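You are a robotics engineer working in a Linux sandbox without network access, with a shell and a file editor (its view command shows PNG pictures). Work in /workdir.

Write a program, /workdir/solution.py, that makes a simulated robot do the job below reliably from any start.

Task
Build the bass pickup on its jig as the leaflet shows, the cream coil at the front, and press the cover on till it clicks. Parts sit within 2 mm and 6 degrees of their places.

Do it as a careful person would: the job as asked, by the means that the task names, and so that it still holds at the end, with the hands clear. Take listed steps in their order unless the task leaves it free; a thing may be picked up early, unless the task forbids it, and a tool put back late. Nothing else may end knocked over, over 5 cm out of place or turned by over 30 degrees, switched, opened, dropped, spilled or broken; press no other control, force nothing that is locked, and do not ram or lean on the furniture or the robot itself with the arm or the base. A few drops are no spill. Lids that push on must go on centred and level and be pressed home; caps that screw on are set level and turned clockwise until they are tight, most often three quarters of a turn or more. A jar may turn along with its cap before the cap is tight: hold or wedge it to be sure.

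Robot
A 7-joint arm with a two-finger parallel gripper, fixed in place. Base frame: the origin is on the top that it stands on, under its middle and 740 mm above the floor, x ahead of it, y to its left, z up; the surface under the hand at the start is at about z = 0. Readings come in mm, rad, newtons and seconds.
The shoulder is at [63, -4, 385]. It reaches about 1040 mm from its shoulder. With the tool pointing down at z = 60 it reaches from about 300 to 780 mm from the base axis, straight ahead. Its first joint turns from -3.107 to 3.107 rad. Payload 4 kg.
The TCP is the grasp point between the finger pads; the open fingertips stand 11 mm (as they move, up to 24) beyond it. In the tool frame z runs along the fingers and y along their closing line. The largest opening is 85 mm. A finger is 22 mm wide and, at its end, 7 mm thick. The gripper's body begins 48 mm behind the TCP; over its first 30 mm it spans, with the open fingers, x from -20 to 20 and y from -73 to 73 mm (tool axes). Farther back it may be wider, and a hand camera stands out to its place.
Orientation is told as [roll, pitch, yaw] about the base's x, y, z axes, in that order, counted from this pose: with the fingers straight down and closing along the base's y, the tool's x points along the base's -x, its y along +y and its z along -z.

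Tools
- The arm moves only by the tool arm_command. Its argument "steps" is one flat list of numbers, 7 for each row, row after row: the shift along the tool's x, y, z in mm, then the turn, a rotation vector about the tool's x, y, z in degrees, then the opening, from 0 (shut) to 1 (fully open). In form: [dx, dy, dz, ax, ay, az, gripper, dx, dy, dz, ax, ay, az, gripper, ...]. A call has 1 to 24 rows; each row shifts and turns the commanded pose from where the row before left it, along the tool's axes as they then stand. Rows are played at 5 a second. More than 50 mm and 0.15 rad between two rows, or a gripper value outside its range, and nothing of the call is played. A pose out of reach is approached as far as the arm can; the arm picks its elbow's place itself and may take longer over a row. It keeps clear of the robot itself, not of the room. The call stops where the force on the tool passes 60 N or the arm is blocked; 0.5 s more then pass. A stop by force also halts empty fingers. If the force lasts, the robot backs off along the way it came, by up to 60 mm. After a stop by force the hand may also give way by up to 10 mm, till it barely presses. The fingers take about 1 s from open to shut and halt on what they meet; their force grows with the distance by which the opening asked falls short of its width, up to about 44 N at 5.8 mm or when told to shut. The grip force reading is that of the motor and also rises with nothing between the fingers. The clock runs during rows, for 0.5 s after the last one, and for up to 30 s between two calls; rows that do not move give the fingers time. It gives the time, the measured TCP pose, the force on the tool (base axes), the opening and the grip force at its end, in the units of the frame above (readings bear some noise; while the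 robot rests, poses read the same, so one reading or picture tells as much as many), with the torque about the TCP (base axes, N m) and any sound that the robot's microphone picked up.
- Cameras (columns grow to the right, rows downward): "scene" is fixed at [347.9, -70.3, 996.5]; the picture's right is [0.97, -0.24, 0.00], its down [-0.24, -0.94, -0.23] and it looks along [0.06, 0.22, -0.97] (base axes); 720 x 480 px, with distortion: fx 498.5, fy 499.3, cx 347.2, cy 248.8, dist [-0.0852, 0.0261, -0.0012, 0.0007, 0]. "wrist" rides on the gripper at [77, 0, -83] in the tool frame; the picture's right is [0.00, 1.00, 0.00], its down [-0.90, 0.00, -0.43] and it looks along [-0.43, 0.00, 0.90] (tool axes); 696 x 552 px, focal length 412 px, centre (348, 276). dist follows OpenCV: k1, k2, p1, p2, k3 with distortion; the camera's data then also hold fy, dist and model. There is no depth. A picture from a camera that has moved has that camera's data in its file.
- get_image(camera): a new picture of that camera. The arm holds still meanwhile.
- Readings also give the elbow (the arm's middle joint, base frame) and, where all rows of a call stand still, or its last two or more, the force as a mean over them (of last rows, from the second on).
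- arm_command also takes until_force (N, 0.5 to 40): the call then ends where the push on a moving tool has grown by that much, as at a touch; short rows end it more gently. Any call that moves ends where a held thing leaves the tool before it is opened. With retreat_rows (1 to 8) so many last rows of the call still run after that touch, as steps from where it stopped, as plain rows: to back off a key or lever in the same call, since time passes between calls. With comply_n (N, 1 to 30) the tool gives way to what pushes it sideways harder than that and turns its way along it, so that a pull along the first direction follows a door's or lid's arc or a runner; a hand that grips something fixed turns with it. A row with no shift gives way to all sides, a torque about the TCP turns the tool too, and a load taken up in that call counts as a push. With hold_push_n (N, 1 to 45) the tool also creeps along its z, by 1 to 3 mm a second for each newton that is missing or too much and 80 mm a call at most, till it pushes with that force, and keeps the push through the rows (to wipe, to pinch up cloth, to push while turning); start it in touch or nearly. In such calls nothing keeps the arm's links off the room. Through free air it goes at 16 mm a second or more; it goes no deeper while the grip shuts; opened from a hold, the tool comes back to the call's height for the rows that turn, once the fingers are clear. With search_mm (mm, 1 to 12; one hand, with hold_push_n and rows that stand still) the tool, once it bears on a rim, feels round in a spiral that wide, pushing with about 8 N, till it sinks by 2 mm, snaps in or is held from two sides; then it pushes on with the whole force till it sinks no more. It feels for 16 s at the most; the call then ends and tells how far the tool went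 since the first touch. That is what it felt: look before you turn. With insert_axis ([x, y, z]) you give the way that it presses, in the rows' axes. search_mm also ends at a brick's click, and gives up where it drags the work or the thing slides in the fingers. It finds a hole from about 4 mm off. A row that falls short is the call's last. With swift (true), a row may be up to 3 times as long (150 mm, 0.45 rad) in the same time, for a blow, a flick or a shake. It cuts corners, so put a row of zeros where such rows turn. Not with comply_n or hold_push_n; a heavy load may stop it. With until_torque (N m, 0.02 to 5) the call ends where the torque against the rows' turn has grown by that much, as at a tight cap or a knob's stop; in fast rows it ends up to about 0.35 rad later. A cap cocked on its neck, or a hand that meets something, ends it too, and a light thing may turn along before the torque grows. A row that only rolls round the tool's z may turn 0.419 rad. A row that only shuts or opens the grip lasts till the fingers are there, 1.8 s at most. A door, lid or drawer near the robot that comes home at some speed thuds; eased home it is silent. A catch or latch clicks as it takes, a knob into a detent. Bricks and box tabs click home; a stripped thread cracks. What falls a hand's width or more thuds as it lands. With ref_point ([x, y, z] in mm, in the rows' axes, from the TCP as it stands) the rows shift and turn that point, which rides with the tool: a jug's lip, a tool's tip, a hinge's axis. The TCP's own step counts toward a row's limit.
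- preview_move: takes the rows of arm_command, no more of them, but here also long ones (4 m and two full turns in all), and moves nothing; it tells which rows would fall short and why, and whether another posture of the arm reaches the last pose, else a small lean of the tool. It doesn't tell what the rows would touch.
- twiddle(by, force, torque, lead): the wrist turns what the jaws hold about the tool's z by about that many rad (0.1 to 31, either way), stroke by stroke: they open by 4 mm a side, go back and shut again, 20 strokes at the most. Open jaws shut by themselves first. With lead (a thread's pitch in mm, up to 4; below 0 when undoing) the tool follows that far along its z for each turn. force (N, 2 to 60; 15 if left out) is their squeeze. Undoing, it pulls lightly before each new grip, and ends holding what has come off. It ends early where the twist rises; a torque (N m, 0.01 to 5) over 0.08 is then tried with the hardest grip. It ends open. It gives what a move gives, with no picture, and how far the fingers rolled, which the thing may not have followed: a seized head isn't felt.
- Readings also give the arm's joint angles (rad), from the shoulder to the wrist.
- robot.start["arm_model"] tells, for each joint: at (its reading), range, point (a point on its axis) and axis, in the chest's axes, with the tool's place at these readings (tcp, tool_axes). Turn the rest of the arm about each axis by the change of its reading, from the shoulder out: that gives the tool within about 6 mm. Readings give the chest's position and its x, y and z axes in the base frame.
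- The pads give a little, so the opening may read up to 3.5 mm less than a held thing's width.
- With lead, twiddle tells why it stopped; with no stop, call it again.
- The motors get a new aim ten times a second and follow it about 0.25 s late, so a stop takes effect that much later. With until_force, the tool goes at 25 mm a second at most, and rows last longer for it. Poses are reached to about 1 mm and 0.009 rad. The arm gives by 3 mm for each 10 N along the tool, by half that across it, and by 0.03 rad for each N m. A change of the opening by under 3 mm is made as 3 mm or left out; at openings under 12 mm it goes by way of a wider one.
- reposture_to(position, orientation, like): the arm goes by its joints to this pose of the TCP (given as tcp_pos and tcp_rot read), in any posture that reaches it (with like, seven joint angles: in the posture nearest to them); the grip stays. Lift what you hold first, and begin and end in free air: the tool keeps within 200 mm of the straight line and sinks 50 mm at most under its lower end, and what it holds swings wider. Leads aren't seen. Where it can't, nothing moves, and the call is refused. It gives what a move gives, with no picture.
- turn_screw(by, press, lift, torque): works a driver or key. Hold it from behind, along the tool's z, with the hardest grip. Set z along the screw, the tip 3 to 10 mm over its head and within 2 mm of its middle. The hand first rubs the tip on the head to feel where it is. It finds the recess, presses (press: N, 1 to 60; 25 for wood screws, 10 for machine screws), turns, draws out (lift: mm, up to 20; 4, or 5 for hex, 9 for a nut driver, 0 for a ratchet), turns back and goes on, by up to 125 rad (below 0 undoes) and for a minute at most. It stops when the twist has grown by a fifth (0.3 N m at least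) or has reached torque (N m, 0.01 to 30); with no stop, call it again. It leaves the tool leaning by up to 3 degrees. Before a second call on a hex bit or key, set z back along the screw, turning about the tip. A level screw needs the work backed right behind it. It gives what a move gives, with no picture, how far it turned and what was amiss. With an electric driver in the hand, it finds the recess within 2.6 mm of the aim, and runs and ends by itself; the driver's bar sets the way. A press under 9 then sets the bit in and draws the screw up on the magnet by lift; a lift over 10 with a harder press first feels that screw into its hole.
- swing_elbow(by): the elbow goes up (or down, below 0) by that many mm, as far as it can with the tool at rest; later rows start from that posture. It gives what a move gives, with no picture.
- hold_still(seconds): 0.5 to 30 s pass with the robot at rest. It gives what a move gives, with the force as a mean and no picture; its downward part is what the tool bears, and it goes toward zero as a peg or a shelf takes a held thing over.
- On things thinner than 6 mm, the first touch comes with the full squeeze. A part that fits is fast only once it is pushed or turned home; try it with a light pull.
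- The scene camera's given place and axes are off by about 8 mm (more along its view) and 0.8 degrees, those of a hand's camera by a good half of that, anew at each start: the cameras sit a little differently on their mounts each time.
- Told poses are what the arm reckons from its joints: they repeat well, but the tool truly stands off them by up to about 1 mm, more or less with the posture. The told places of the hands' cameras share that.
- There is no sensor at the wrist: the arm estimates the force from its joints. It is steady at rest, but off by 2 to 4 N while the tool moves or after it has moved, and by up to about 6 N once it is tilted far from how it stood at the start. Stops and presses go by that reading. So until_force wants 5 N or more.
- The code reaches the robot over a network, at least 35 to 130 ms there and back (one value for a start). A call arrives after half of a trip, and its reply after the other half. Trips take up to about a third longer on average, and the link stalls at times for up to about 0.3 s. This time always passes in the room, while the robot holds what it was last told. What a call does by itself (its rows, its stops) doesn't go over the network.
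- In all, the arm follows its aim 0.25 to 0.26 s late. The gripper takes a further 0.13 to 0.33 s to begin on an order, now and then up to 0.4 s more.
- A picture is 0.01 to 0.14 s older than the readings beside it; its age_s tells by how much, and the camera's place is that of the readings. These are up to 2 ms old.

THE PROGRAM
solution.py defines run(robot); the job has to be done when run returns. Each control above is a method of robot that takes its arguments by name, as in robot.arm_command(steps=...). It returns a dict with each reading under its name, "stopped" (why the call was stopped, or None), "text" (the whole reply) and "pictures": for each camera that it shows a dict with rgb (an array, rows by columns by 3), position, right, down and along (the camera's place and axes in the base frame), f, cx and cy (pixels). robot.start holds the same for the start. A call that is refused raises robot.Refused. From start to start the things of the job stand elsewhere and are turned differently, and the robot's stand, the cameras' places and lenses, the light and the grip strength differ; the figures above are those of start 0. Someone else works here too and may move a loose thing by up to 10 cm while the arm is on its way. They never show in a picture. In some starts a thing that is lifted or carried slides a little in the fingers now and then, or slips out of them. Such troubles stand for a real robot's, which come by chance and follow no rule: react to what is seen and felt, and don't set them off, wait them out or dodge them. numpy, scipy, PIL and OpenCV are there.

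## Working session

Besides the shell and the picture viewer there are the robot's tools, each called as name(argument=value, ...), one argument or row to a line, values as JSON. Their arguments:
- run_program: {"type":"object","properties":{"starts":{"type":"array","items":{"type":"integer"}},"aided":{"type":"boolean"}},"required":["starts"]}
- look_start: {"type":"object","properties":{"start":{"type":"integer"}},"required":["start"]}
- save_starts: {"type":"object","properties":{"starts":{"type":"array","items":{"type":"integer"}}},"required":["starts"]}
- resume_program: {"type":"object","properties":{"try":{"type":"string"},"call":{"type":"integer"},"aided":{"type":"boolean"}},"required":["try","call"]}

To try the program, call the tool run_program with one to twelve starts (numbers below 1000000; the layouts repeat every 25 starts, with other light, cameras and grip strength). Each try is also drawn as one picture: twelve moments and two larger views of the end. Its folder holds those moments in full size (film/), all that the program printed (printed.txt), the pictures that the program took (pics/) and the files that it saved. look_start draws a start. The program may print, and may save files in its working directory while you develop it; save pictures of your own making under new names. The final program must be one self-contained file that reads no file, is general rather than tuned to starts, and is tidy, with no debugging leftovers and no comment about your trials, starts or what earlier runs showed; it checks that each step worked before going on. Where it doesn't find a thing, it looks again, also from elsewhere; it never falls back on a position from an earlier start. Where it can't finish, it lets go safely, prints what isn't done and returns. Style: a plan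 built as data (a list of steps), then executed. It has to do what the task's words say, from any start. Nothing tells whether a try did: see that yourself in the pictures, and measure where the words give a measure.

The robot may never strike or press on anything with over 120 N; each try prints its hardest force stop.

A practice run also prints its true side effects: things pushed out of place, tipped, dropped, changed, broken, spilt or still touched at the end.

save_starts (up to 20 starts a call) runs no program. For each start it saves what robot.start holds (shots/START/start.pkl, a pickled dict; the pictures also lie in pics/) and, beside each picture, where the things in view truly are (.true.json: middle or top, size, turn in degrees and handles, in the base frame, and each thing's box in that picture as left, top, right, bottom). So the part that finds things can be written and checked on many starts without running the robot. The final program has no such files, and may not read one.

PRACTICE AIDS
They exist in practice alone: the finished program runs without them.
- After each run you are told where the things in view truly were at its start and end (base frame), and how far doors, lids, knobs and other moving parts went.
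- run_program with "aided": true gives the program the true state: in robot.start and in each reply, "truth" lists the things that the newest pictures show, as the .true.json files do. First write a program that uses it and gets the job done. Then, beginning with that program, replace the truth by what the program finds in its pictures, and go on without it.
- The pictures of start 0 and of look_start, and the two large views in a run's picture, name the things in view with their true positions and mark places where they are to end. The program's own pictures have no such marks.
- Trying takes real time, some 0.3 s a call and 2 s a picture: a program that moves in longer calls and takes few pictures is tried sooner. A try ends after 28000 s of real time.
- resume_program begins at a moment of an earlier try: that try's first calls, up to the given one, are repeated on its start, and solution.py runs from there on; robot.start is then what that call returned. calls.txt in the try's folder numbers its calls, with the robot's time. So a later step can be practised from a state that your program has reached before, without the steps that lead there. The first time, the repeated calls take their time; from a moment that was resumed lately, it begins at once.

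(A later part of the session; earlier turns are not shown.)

View /workdir/tmp/m_scene_0.jpg

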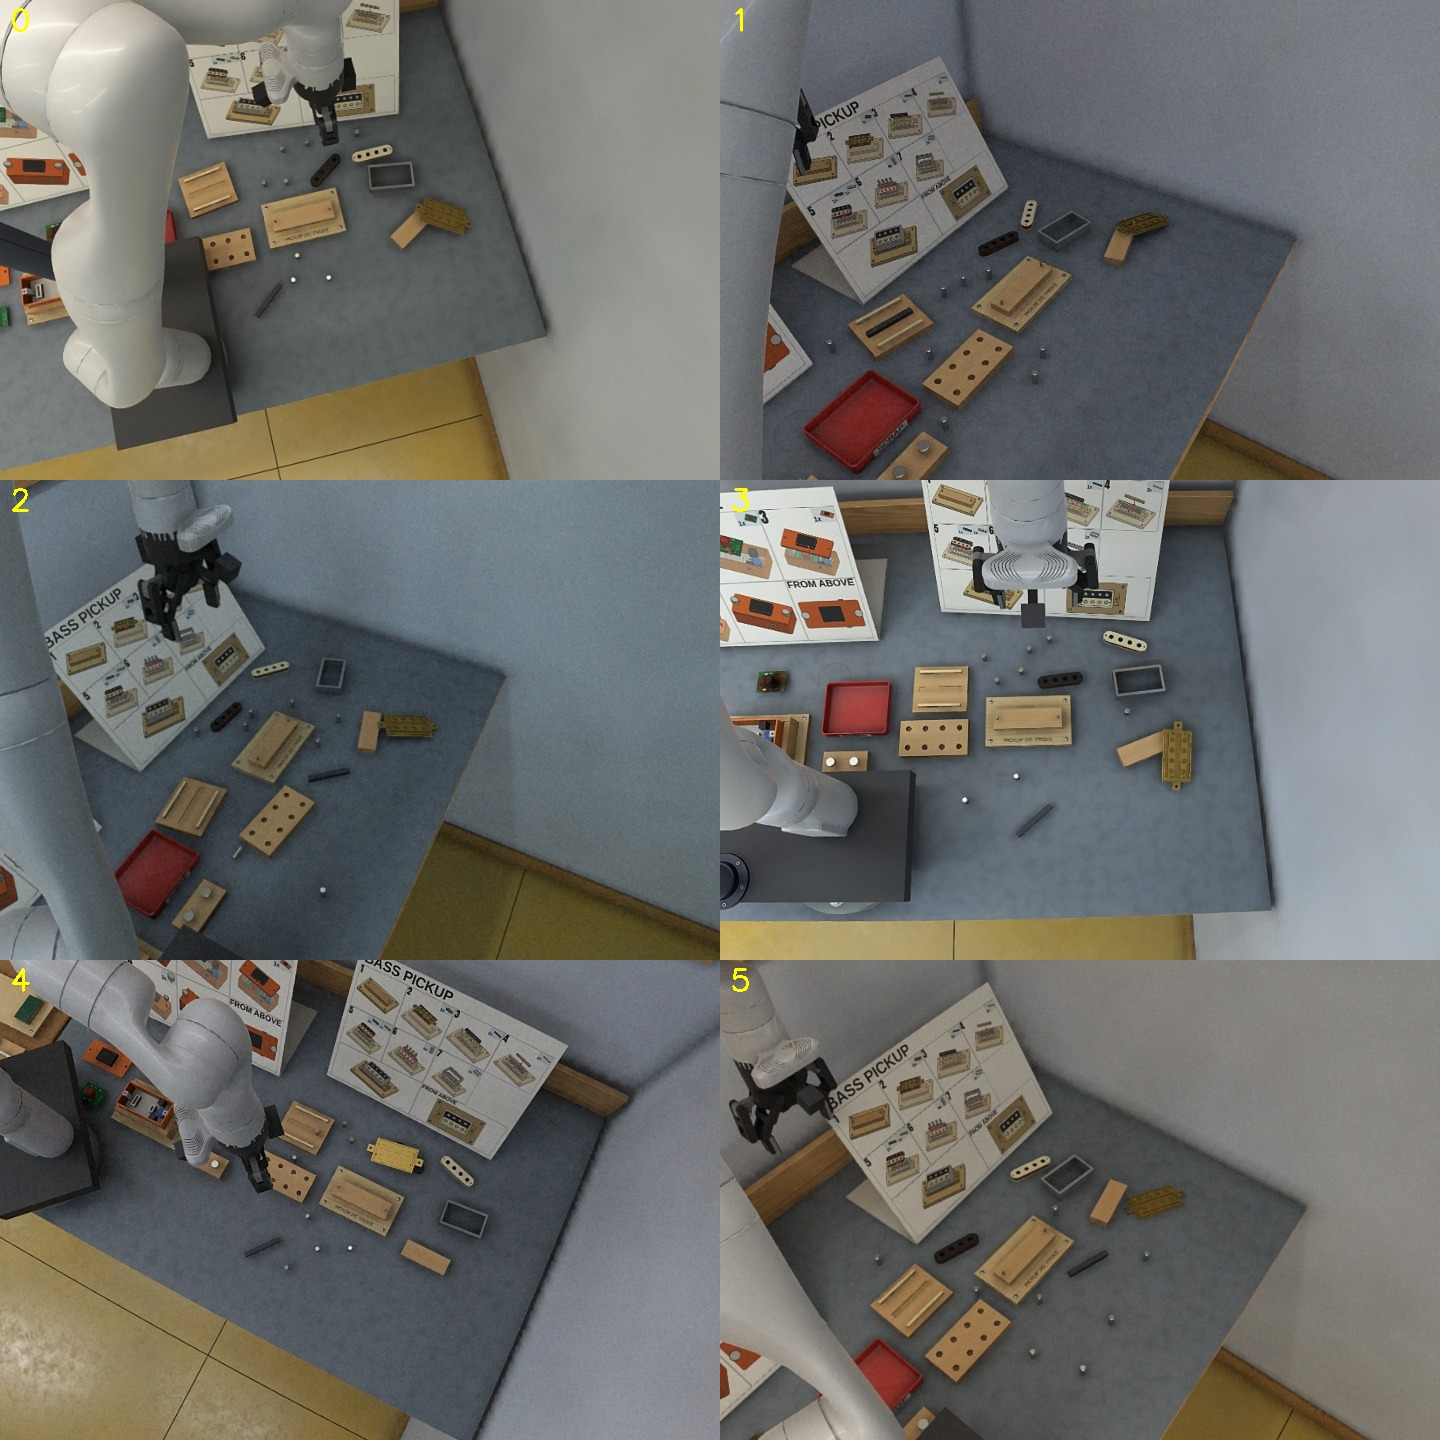

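View /workdir/tmp/m_scene_6.jpg

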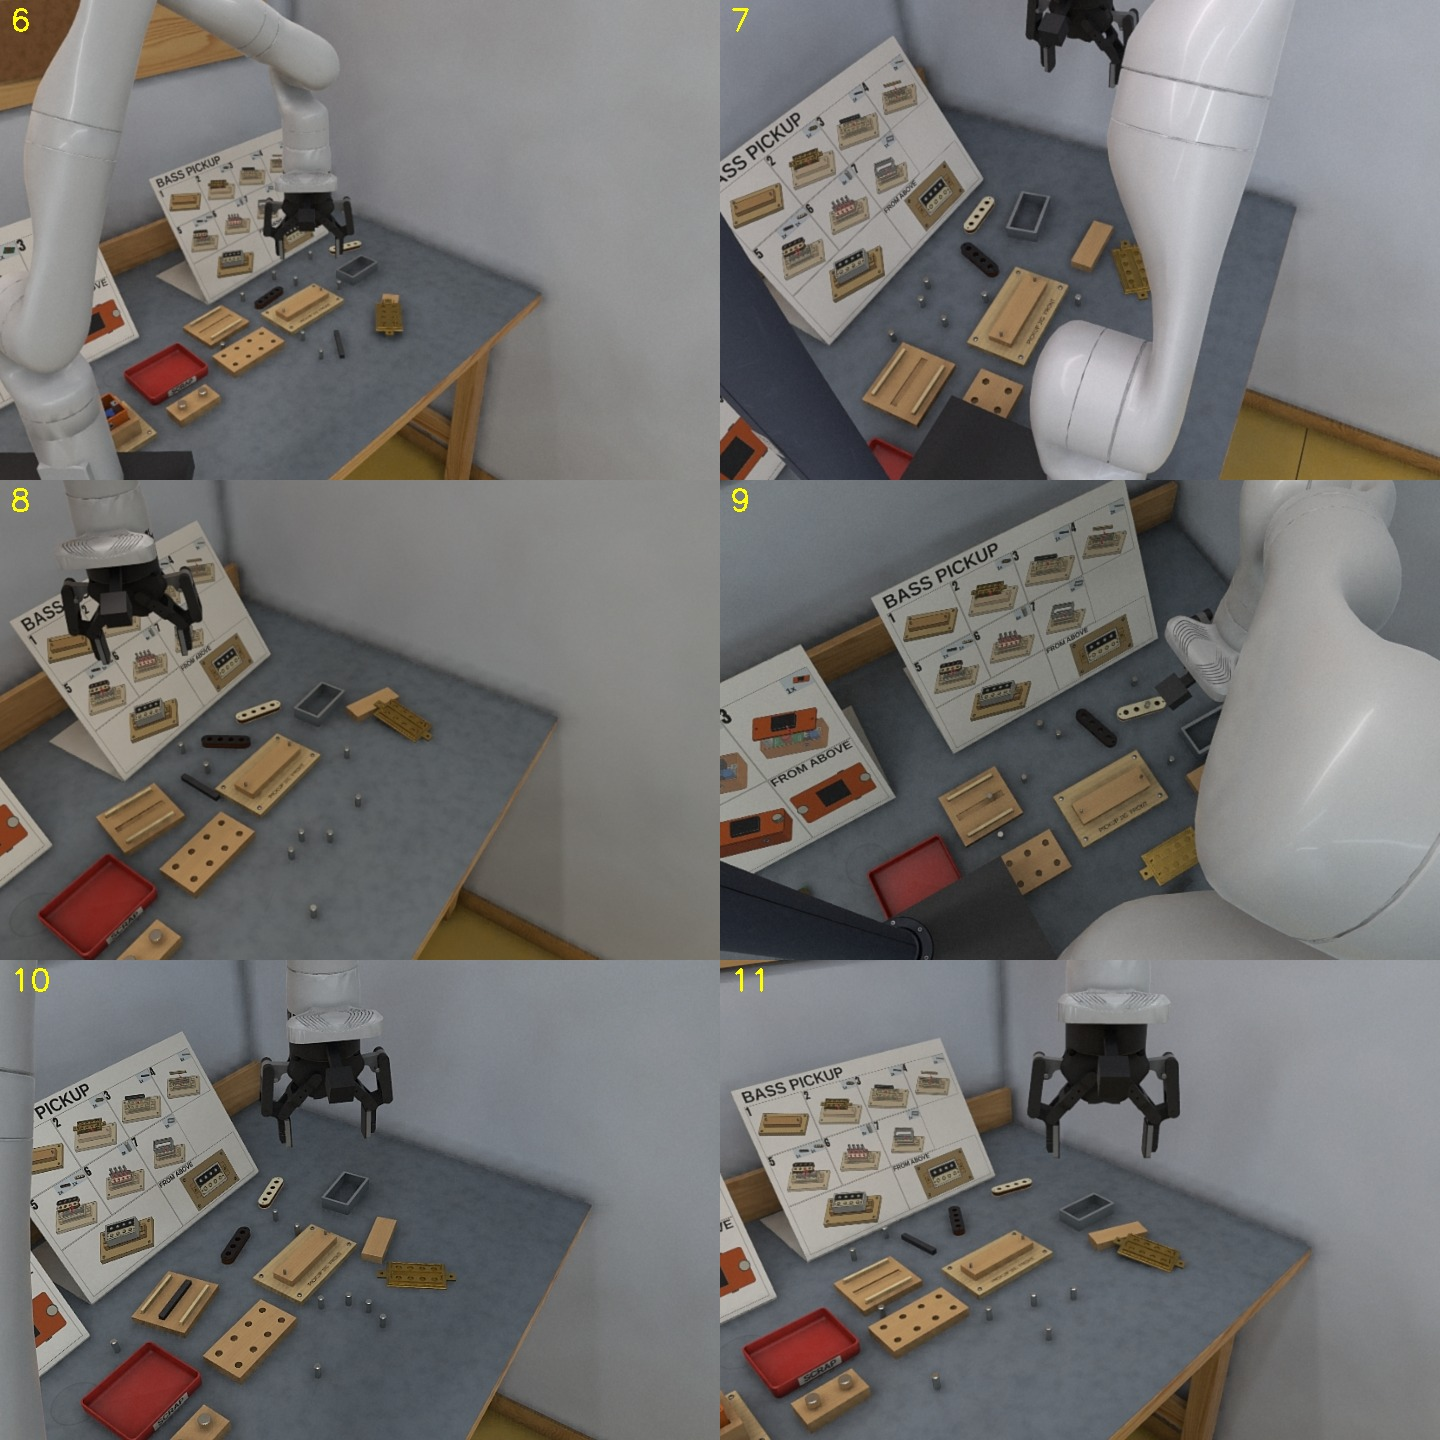

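View /workdir/tmp/m_scene_12.jpg

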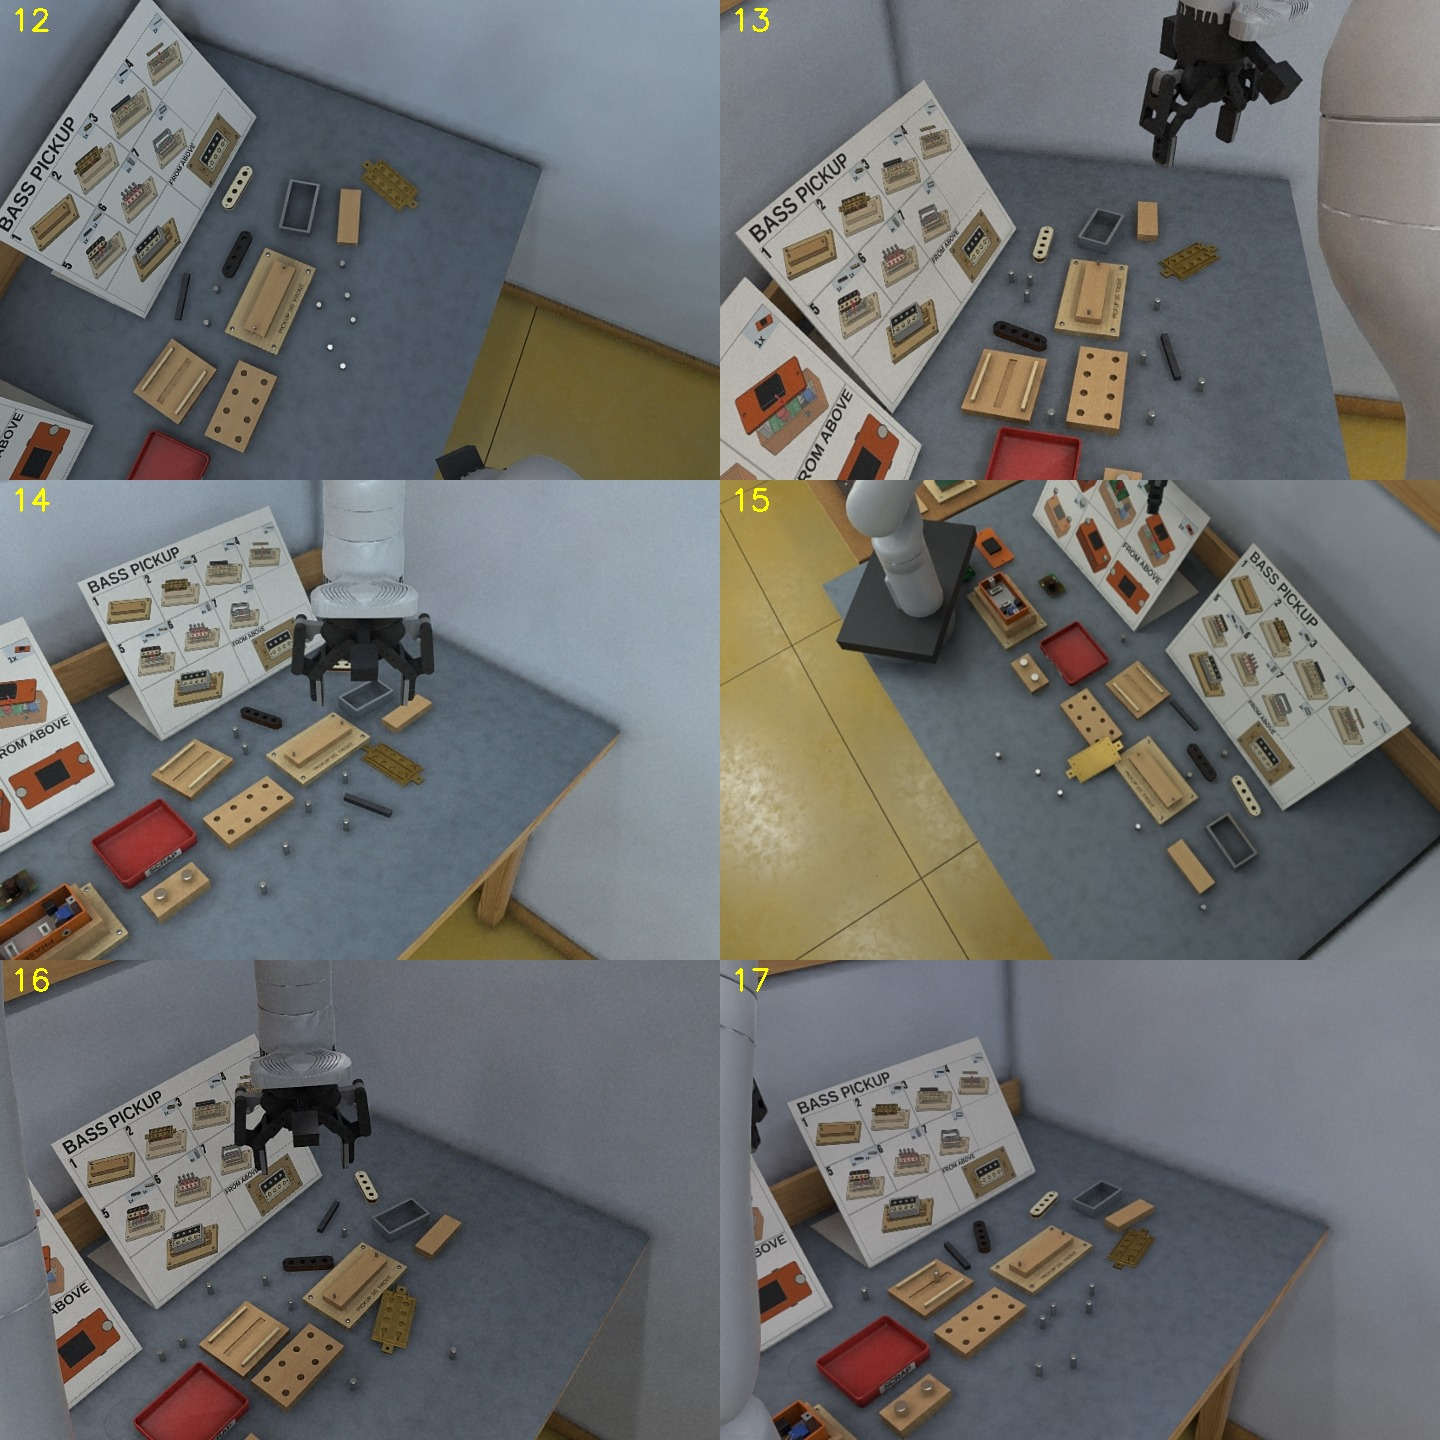

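View /workdir/tmp/m_scene_18.jpg

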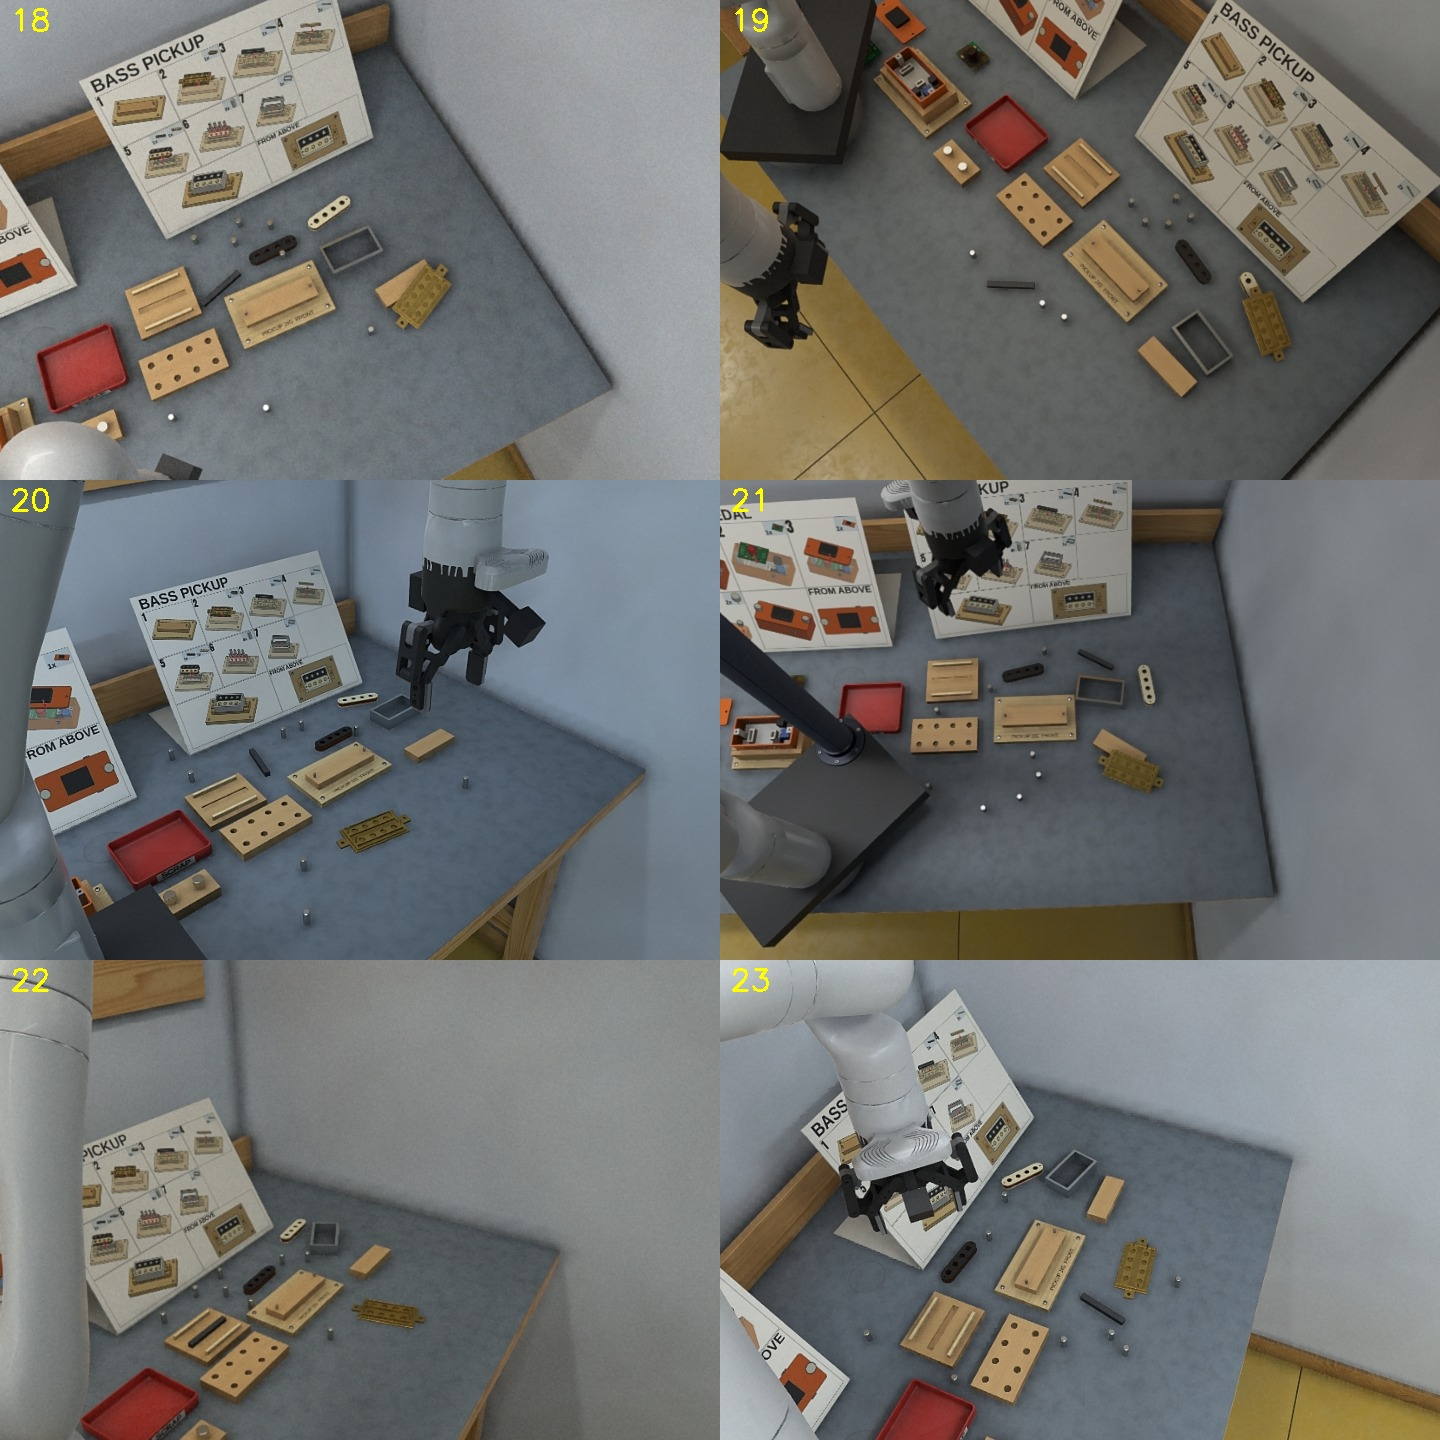

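```bash
cd /workdir; mkdir -p dev; cat > dev/base.py <<'E'
import math, pickle
import numpy as np, cv2
from scipy.spatial.transform import Rotation as Rot
R0=np.diag([-1.,1.,-1.])
def rot_of(rpy): return Rot.from_euler('xyz',rpy).as_matrix()@R0
def rpy_of(R): return Rot.from_matrix(R@R0).as_euler('xyz')
def Rz(a): return Rot.from_rotvec([0,0,a]).as_matrix()
def Ry(a): return Rot.from_rotvec([0,a,0]).as_matrix()
def Rx(a): return Rot.from_rotvec([a,0,0]).as_matrix()
D=math.radians
CAMP=np.array([77.,0,-83]); CAMZ=np.array([-.43,0,.903])
class Arm:
    def __init__(s,robot):
        s.r=robot; s.take(robot.start); s.g=1.; s.cp=s.p.copy(); s.cR=s.R.copy(); s.log=[]
    def take(s,o):
        s.o=o; s.p=np.array(o['tcp_pos'],float); s.R=rot_of(o['tcp_rot'])
    def rows(s,p0,Ra,p,R,g,step=45.,turn=.14):
        rv=Rot.from_matrix(Ra.T@R).as_rotvec()
        n=max(1,math.ceil(np.linalg.norm(p-p0)/step),math.ceil(np.linalg.norm(rv)/turn))
        out=[];Rc=Ra
        for i in range(n):
            out.append([*(Rc.T@(p-p0)/n),*np.degrees(rv/n),g]); Rc=Rc@Rot.from_rotvec(rv/n).as_matrix()
        return out
    def go(s,p,R=None,g=None,step=45.,**kw):
        p=np.array(p,float); R=s.cR if R is None else R
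        if g is not None: s.g=g
        rows=s.rows(s.cp,s.cR,p,R,s.g,step)
        for i in range(0,len(rows),24):
            o=s.r.arm_command(steps=[float(v) for r in rows[i:i+24] for v in r],**kw); s.take(o)
            if o['stopped']: print('STOP',o['stopped']); break
        s.cp,s.cR=(s.p.copy(),s.R.copy()) if o['stopped'] else (p,R)
        print('go',np.round(p,1),'err',np.round(s.p-p,1),np.round(np.degrees(Rot.from_matrix(s.R@R.T).as_rotvec()),2),'F',o['force'],'w',o['gripper_width'],'t',o['time'],list(o.get('pictures',{})))
        return o
    def look(s,target,dist,yaw,pitch=0.):
        R=Rz(yaw)@Ry(pitch)@R0
        p=np.array(target,float)-R@CAMZ*dist-R@CAMP
        s.go(p,R); return s.snap()
    def snap(s,cam='wrist'):
        o=s.r.get_image(camera=cam); s.log.append({k:v for k,v in o.items()}); return o
    def save(s): pickle.dump(s.log,open('log.pkl','wb'))
E
cat > dev/e1.py <<'E'
def run(robot):
    a=Arm(robot)
    a.go([380,280,300],Rz(D(84))@R0)
    print(a.o['text'])
    c=np.array([376,530,133.]); u=Rz(D(-6))@[1,0,0]; v=Rz(D(-6))@[0,.59,.81]
    o=a.look(c,330,D(84),D(-28)); print(o['text'], o.keys())
    for du,dv in [(-130,60),(-45,60),(45,60),(130,60),(110,-30),(0,-20),(-110,-20),(-90,-80),(90,-80)]:
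        a.look(c+u*du+v*dv,175,D(84),D(-25))
    a.go([380,250,200],R0)
    for t,d,y,p in [([345,225,20],300,0,0),([345,225,20],190,0,0),([345,225,20],190,90,-20),([604,163,22],180,0,0),([604,163,22],180,60,-15),([517,271,12],170,0,0),([494,333,6],160,0,-15),([517,271,12],170,80,-25)]:
        a.go(a.cp+[0,0,60]); a.look(t,d,D(y),D(p))
    a.save()
E
cat dev/base.py dev/e1.py > solution.py
```

```text
(no output)
```

run_program(
  starts=[0],
  aided=true,
)

```text
start 0: the program ran to its end; ended at 48 s after 46 calls; force stops 0; side effects: none; picture: runs/004_start0/film.png
truly, at the start (base frame, mm): pickup base plate middle [604.0, 163.0, 22.0], turned 151.0 degrees; ceramic bar middle [214.0, 81.0, 5.0], turned -139.0 degrees; maple spacer middle [143.0, 305.0, 14.0], turned 8.0 degrees; cream coil middle [494.0, 333.0, 6.0], turned 1.0 degrees; maple spacer middle [133.0, 372.0, 14.0], turned 8.0 degrees; black coil middle [389.0, 322.0, 6.0], turned 36.0 degrees; pole piece middle [257.0, 321.0, 12.0], turned 22.0 degrees; pole piece middle [291.0, 153.0, 12.0], turned 144.0 degrees; pole piece middle [364.0, 389.0, 12.0], turned 21.0 degrees; pole piece middle [342.0, 94.0, 12.0], turned -95.0 degrees; pole piece middle [273.0, 106.0, 12.0], turned -124.0 degrees; pole piece middle [310.0, 388.0, 12.0], turned -11.0 degrees; pole piece middle [473.0, 385.0, 12.0], turned -45.0 degrees; pole piece middle [302.0, 313.0, 12.0], turned 65.0 degrees; pickup cover middle [517.0, 271.0, 12.0], turned -9.0 degrees; leaflet middle [376.0, 530.0, 133.0], turned -6.0 degrees
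truly, at the end (base frame, mm): pickup base plate middle [604.0, 163.0, 22.0], turned 151.0 degrees; ceramic bar middle [214.0, 81.0, 5.0], turned -139.0 degrees; maple spacer middle [143.0, 305.0, 14.0], turned 8.0 degrees; cream coil middle [494.0, 333.0, 6.0], turned 1.0 degrees; maple spacer middle [133.0, 372.0, 14.0], turned 8.0 degrees; black coil middle [389.0, 322.0, 6.0], turned 36.0 degrees; pole piece middle [257.0, 321.0, 12.0], turned 22.0 degrees; pole piece middle [291.0, 153.0, 12.0], turned 144.0 degrees; pole piece middle [364.0, 389.0, 12.0], turned 21.0 degrees; pole piece middle [342.0, 94.0, 12.0], turned -95.0 degrees; pole piece middle [273.0, 106.0, 12.0], turned -124.0 degrees; pole piece middle [310.0, 388.0, 12.0], turned -11.0 degrees; pole piece middle [473.0, 385.0, 12.0], turned -45.0 degrees; pole piece middle [302.0, 313.0, 12.0], turned 65.0 degrees; pickup cover middle [517.0, 271.0, 12.0], turned -9.0 degrees; plate block middle [535.0, 158.0, 8.0], turned 31.0 degrees
1] [-0.08  0.01 -0.18] F [0.3, 1.0, 0.7] w 85.2 t 7.3 []
go [421.3 530.5 250.3] err [-0.1  0.1 -0.3] [-0.05  0.27  0.  ] F [1.5, 0.5, 0.2] w 85.2 t 8.4 []
go [505.8 521.7 250.3] err [-18.8   1.9  -0.9] [-0.05  0.21  0.09] F [1.4, -0.6, -0.4] w 85.2 t 10.0 []
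go [480.4 470.9 177.4] err [-18.9   1.4  -0.1] [0.11 0.09 0.04] F [2.0, 1.0, 1.6] w 85.2 t 11.3 []
go [371.6 488.3 185.5] err [-19.    1.6   0.2] [-0.04 -0.15 -0.08] F [2.2, 0.6, 0.9] w 85.2 t 12.6 []
go [262.2 499.8 185.5] err [-18.8   1.8  -0.2] [-0.02 -0.05 -0.03] F [1.3, -0.5, 0.3] w 85.2 t 13.9 []
go [278.4 462.5 136.9] err [-18.4   2.1  -0.1] [0.12 0.2  0.09] F [0.9, -0.3, 1.3] w 85.2 t 15.0 []
go [457.4 443.7 136.9] err [-19.6   1.9   1. ] [0.05 0.1  0.04] F [1.4, -1.2, 0.1] w 85.2 t 17.3 []
go [380. 250. 200.] err [-19.8   1.4   1.4] [ 0.17 -0.11 -0.23] F [0.0, 1.1, -0.3] w 85.2 t 20.3 []
go [380. 250. 260.] err [-19.    1.5  -0.3] [ 0.11 -0.   -0.11] F [-0.7, 0.0, 0.0] w 85.2 t 22.1 []
go [293.  225.  207.9] err [-19.4   1.4  -0.2] [ 0.23 -0.4  -0.11] F [0.1, 0.6, 0.6] w 85.2 t 23.2 []
go [293.  225.  267.9] err [-19.8   2.3   0.4] [ 0.29 -0.11 -0.06] F [0.2, 1.0, -0.8] w 85.2 t 24.3 []
go [340.3 225.  108.6] err [-19.3   2.2  -0.6] [ 0.11 -0.   -0.06] F [1.2, 0.3, 0.7] w 85.2 t 25.9 []
go [340.3 225.  168.6] err [-19.9   2.1  -0.1] [ 0.23 -0.11 -0.06] F [0.0, -0.2, -0.7] w 85.2 t 27.0 []
go [345.  190.3 101.6] err [-19.8   2.7  -0.5] [0.11 0.16 0.24] F [1.6, -0.3, 1.1] w 85.2 t 29.9 []
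go [345.  190.3 161.6] err [-19.2   2.7  -0.1] [-0.   -0.    0.01] F [0.9, 0.1, -0.1] w 85.2 t 31.0 []
go [603.6 163.  101.5] err [-19.5   1.8  -0.5] [-0.11 -0.    0.23] F [-1.4, -0.3, -0.6] w 85.2 t 34.2 []
go [603.6 163.  161.5] err [-19.6   2.   -0. ] [-0.   -0.11 -0.29] F [-0.2, -0.1, 0.2] w 85.2 t 35.3 []
go [593.5 144.8  98.7] err [-20.4   2.5  -0.6] [ 0.06 -0.03 -0.01] F [1.1, 0.3, 1.0] w 85.2 t 37.5 []
go [593.5 144.8 158.7] err [-19.3   2.1   0.5] [-0.1  -0.2  -0.19] F [0.7, 0.9, 0.1] w 85.2 t 38.6 []
go [520.9 271.   82.5] err [-19.7   2.6  -0.3] [-0.23 -0.11 -0.29] F [-0.4, -0.7, 0.6] w 85.2 t 40.8 []
go [520.9 271.  142.5] err [-19.3   2.6  -0.2] [-0.11 -0.11 -0.11] F [0.7, 0.5, -1.9] w 85.2 t 41.8 []
go [486.  333.   67.5] err [-18.1   1.4   0.2] [0.11 0.22 0.03] F [0.6, 0.6, -0.1] w 85.2 t 43.8 []
go [486.  333.  127.5] err [-18.6   1.7  -0. ] [0.11 0.1  0.03] F [0.1, 1.3, -0.8] w 85.2 t 45.0 []
go [512.4 245.1  77.6] err [-18.9   2.1  -0.2] [ 0.03 -0.37 -0.3 ] F [0.6, -0.2, 2.2] w 85.2 t 48.0 []
```

```bash
cd /workdir; ls runs/004_start0 runs/004_start0/pics | head -70; head -50 runs/004_start0/printed.txt | cut -c1-400; head -5 runs/004_start0/calls.txt | cut -c1-300
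```

```text
runs/004_start0:
calls.txt
film
film.png
log.pkl
pics
printed.txt
solution.py

runs/004_start0/pics:
000_scene.json
000_scene.png
000_wrist.json
000_wrist.png
003_wrist.json
003_wrist.png
006_wrist.json
006_wrist.png
008_wrist.json
008_wrist.png
010_wrist.json
010_wrist.png
012_wrist.json
012_wrist.png
015_wrist.json
015_wrist.png
017_wrist.json
017_wrist.png
019_wrist.json
019_wrist.png
021_wrist.json
021_wrist.png
024_wrist.json
024_wrist.png
029_wrist.json
029_wrist.png
032_wrist.json
032_wrist.png
036_wrist.json
036_wrist.png
039_wrist.json
039_wrist.png
043_wrist.json
043_wrist.png
047_wrist.json
047_wrist.png
050_wrist.json
050_wrist.png
054_wrist.json
054_wrist.png
go [380. 280. 300.] err [ 0.7 -0.3  0.3] [ 0.    0.   -0.18] F [0.4, 1.4, 0.5] w 85.2 t 3.0 []
time: 3.0
tcp_pos: [380.7, 279.7, 300.3]
tcp_rot: [0.0, 0.0, 1.463]
force: [0.4, 1.4, 0.5]
torque: [-0.18, 0.16, -0.04]
gripper_width: 85.2
grasp_force: 0.1
joint angles: [-0.061, 0.873, -1.457, 1.71, 0.883, 1.395, 3.06]
elbow: [376.9, -29.8, 660.0]
joints allow a turn about the tool's z of: [6.283, -0.349]
chest position: [0.1, -0.1, 384.7]
chest axes: [[1.0, 0.0, 0.0], [0.0, 1.0, 0.0], [0.0, 0.0, 1.0]]
go [359.5 372.6 292.4] err [-0.1 -0.1  0.1] [-0.22 -0.08 -0.12] F [1.6, 0.5, 1.5] w 85.2 t 4.4 []
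taken dict_keys(['stopped', 'text', 'taken', 'truth', 'pictures'])
go [247.3 548.8 250.3] err [ 0.2 -0.  -0.3] [-0.32 -0.12 -0.31] F [1.0, -0.1, 0.4] w 85.2 t 6.1 []
go [331.8 540.  250.3] err [ 0.7 -0.4  0.1] [-0.08  0.01 -0.18] F [0.3, 1.0, 0.7] w 85.2 t 7.3 []
go [421.3 530.5 250.3] err [-0.1  0.1 -0.3] [-0.05  0.27  0.  ] F [1.5, 0.5, 0.2] w 85.2 t 8.4 []
go [505.8 521.7 250.3] err [-18.8   1.9  -0.9] [-0.05  0.21  0.09] F [1.4, -0.6, -0.4] w 85.2 t 10.0 []
go [480.4 470.9 177.4] err [-18.9   1.4  -0.1] [0.11 0.09 0.04] F [2.0, 1.0, 1.6] w 85.2 t 11.3 []
go [371.6 488.3 185.5] err [-19.    1.6   0.2] [-0.04 -0.15 -0.08] F [2.2, 0.6, 0.9] w 85.2 t 12.6 []
go [262.2 499.8 185.5] err [-18.8   1.8  -0.2] [-0.02 -0.05 -0.03] F [1.3, -0.5, 0.3] w 85.2 t 13.9 []
go [278.4 462.5 136.9] err [-18.4   2.1  -0.1] [0.12 0.2  0.09] F [0.9, -0.3, 1.3] w 85.2 t 15.0 []
go [457.4 443.7 136.9] err [-19.6   1.9   1. ] [0.05 0.1  0.04] F [1.4, -1.2, 0.1] w 85.2 t 17.3 []
go [380. 250. 200.] err [-19.8   1.4   1.4] [ 0.17 -0.11 -0.23] F [0.0, 1.1, -0.3] w 85.2 t 20.3 []
go [380. 250. 260.] err [-19.    1.5  -0.3] [ 0.11 -0.   -0.11] F [-0.7, 0.0, 0.0] w 85.2 t 22.1 []
go [293.  225.  207.9] err [-19.4   1.4  -0.2] [ 0.23 -0.4  -0.11] F [0.1, 0.6, 0.6] w 85.2 t 23.2 []
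go [293.  225.  267.9] err [-19.8   2.3   0.4] [ 0.29 -0.11 -0.06] F [0.2, 1.0, -0.8] w 85.2 t 24.3 []
go [340.3 225.  108.6] err [-19.3   2.2  -0.6] [ 0.11 -0.   -0.06] F [1.2, 0.3, 0.7] w 85.2 t 25.9 []
go [340.3 225.  168.6] err [-19.9   2.1  -0.1] [ 0.23 -0.11 -0.06] F [0.0, -0.2, -0.7] w 85.2 t 27.0 []
go [345.  190.3 101.6] err [-19.8   2.7  -0.5] [0.11 0.16 0.24] F [1.6, -0.3, 1.1] w 85.2 t 29.9 []
go [345.  190.3 161.6] err [-19.2   2.7  -0.1] [-0.   -0.    0.01] F [0.9, 0.1, -0.1] w 85.2 t 31.0 []
go [603.6 163.  101.5] err [-19.5   1.8  -0.5] [-0.11 -0.    0.23] F [-1.4, -0.3, -0.6] w 85.2 t 34.2 []
go [603.6 163.  161.5] err [-19.6   2.   -0. ] [-0.   -0.11 -0.29] F [-0.2, -0.1, 0.2] w 85.2 t 35.3 []
go [593.5 144.8  98.7] err [-20.4   2.5  -0.6] [ 0.06 -0.03 -0.01] F [1.1, 0.3, 1.0] w 85.2 t 37.5 []
go [593.5 144.8 158.7] err [-19.3   2.1   0.5] [-0.1  -0.2  -0.19] F [0.7, 0.9, 0.1] w 85.2 t 38.6 []
go [520.9 271.   82.5] err [-19.7   2.6  -0.3] [-0.23 -0.11 -0.29] F [-0.4, -0.7, 0.6] w 85.2 t 40.8 []
go [520.9 271.  142.5] err [-19.3   2.6  -0.2] [-0.11 -0.11 -0.11] F [0.7, 0.5, -1.9] w 85.2 t 41.8 []
go [486.  333.   67.5] err [-18.1   1.4   0.2] [0.11 0.22 0.03] F [0.6, 0.6, -0.1] w 85.2 t 43.8 []
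go [486.  333.  127.5] err [-18.6   1.7  -0. ] [0.11 0.1  0.03] F [0.1, 1.3, -0.8] w 85.2 t 45.0 []
go [512.4 245.1  77.6] err [-18.9   2.1  -0.2] [ 0.03 -0.37 -0.3 ] F [0.6, -0.2, 2.2] w 85.2 t 48.0 []
1 3.0 s arm_command
2 4.4 s arm_command
3 4.5 s get_image
4 6.1 s arm_command
5 6.2 s get_image
```

```bash
cd /workdir; cat > dev/mont.py <<'E'
import sys,cv2,numpy as np
# mont.py out cols scale rot files...
out,cols,sc,rot=sys.argv[1],int(sys.argv[2]),float(sys.argv[3]),int(sys.argv[4])
ims=[]
for f in sys.argv[5:]:
    im=cv2.imread(f)
    if rot: im=im[::-1,::-1].copy()
    im=cv2.resize(im,None,fx=sc,fy=sc,interpolation=cv2.INTER_CUBIC if sc>1 else cv2.INTER_AREA)
    cv2.putText(im,f.split('/')[-1][:-4],(5,18),0,.55,(0,255,255),1); ims.append(im)
h=max(i.shape[0] for i in ims);w=max(i.shape[1] for i in ims)
ims=[cv2.copyMakeBorder(i,0,h-i.shape[0],0,w-i.shape[1],0) for i in ims]
while len(ims)%cols: ims.append(np.zeros_like(ims[0]))
cv2.imwrite(out,np.vstack([np.hstack(ims[i:i+cols]) for i in range(0,len(ims),cols)]))
E
P=runs/004_start0/pics; python3 dev/mont.py tmp/a.png 2 1 1 $P/003_wrist.png $P/006_wrist.png $P/008_wrist.png $P/010_wrist.png;  python3 dev/mont.py tmp/b.png 2 1 1 $P/012_wrist.png $P/017_wrist.png $P/019_wrist.png $P/021_wrist.png $P/024_wrist.png $P/015_wrist.png
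```

```text
(no output)
```

View /workdir/tmp/a.png

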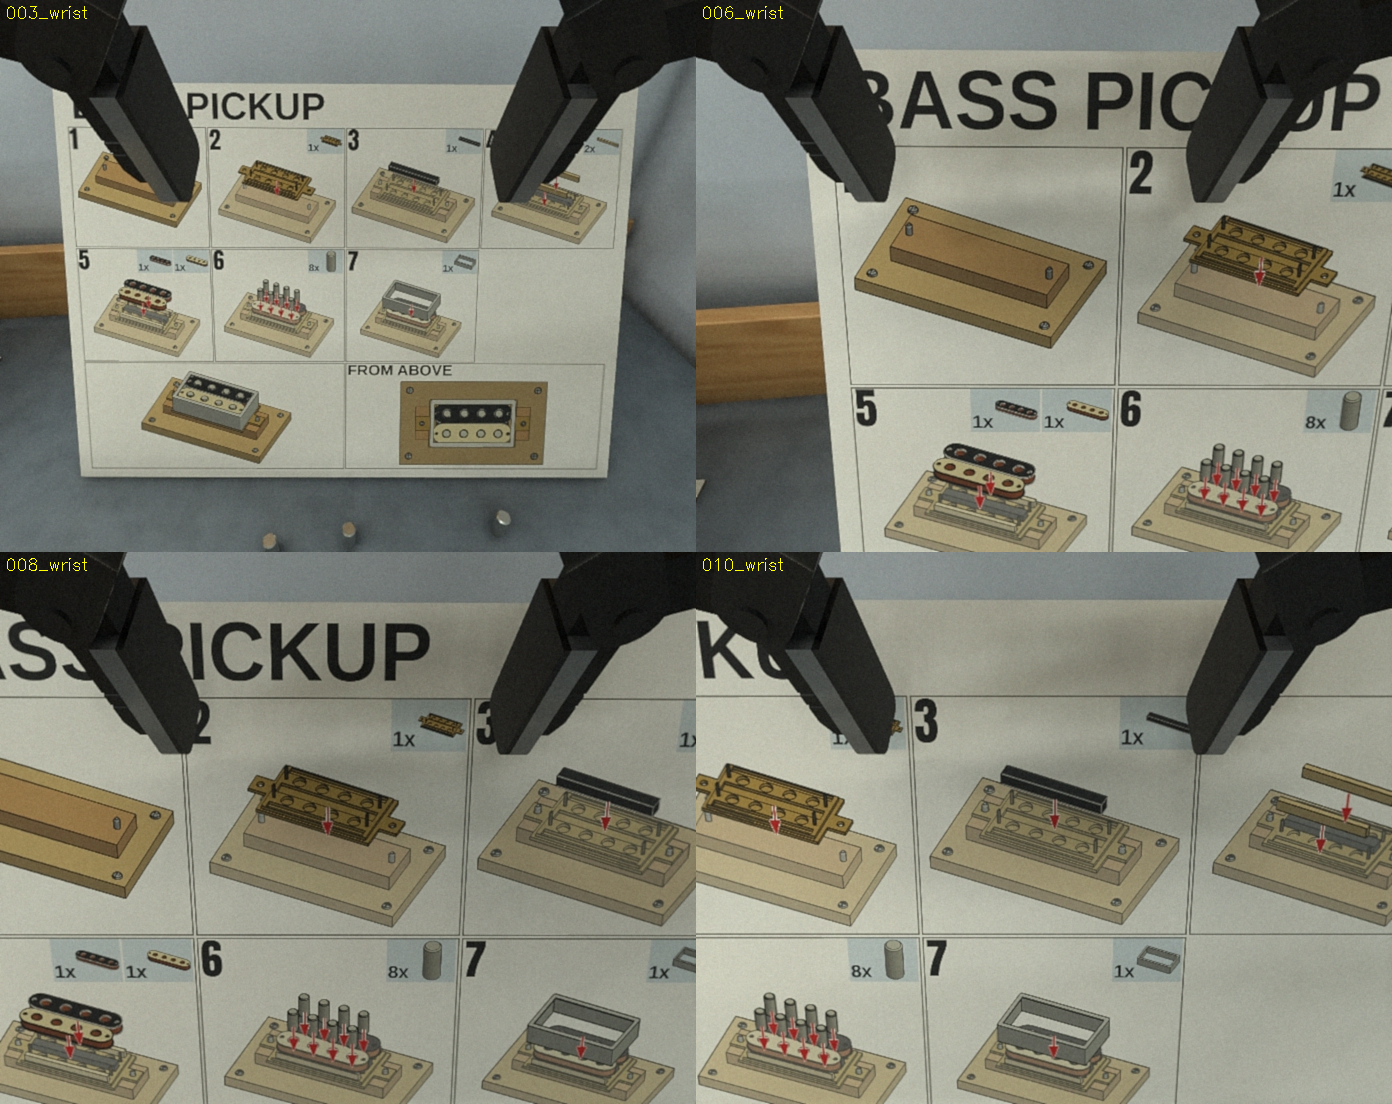

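View /workdir/tmp/b.png

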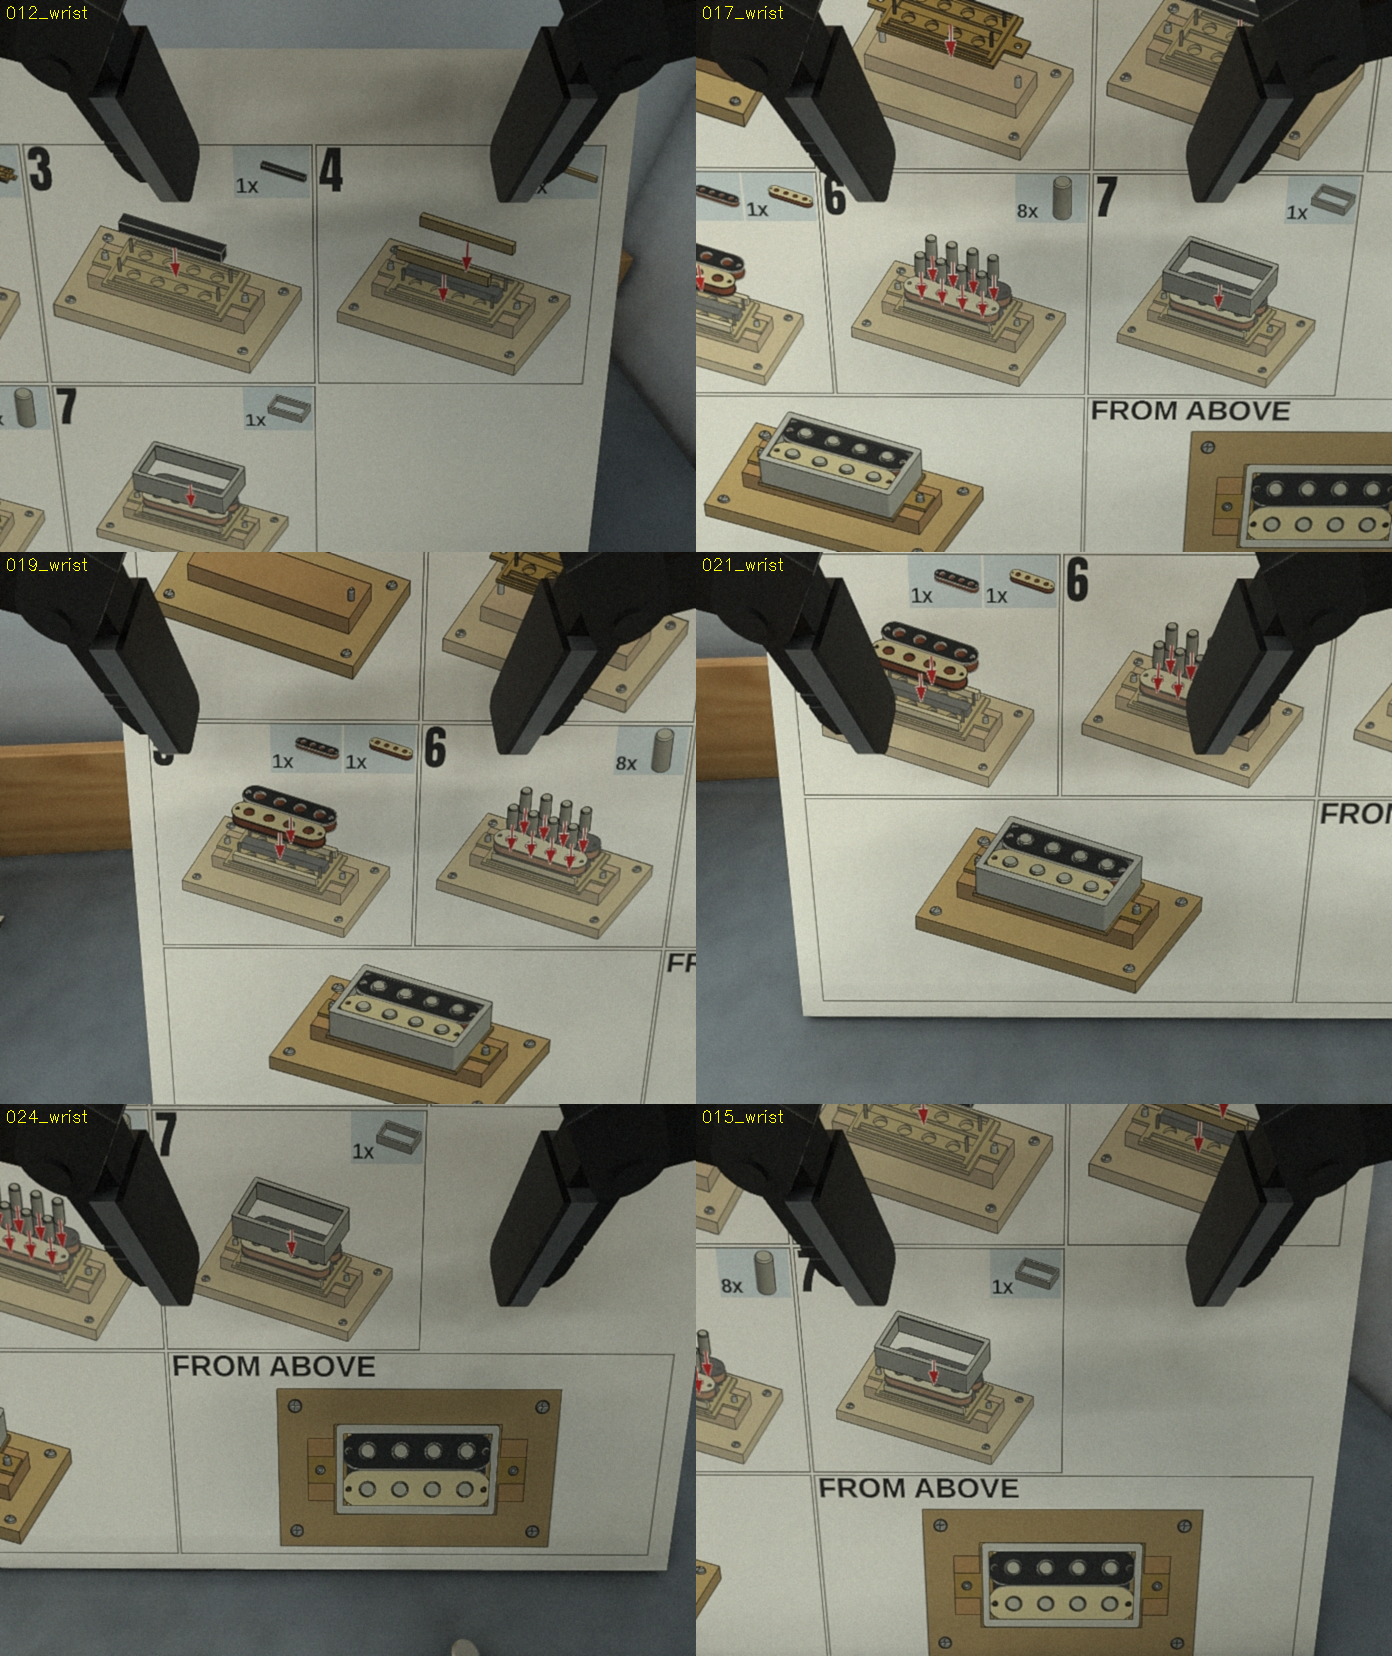

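```bash
cd /workdir; P=runs/004_start0/pics; python3 dev/mont.py tmp/a.png 2 1 1 $P/032_wrist.png $P/036_wrist.png $P/039_wrist.png $P/043_wrist.png $P/047_wrist.png $P/054_wrist.png
```

```text
(no output)
```

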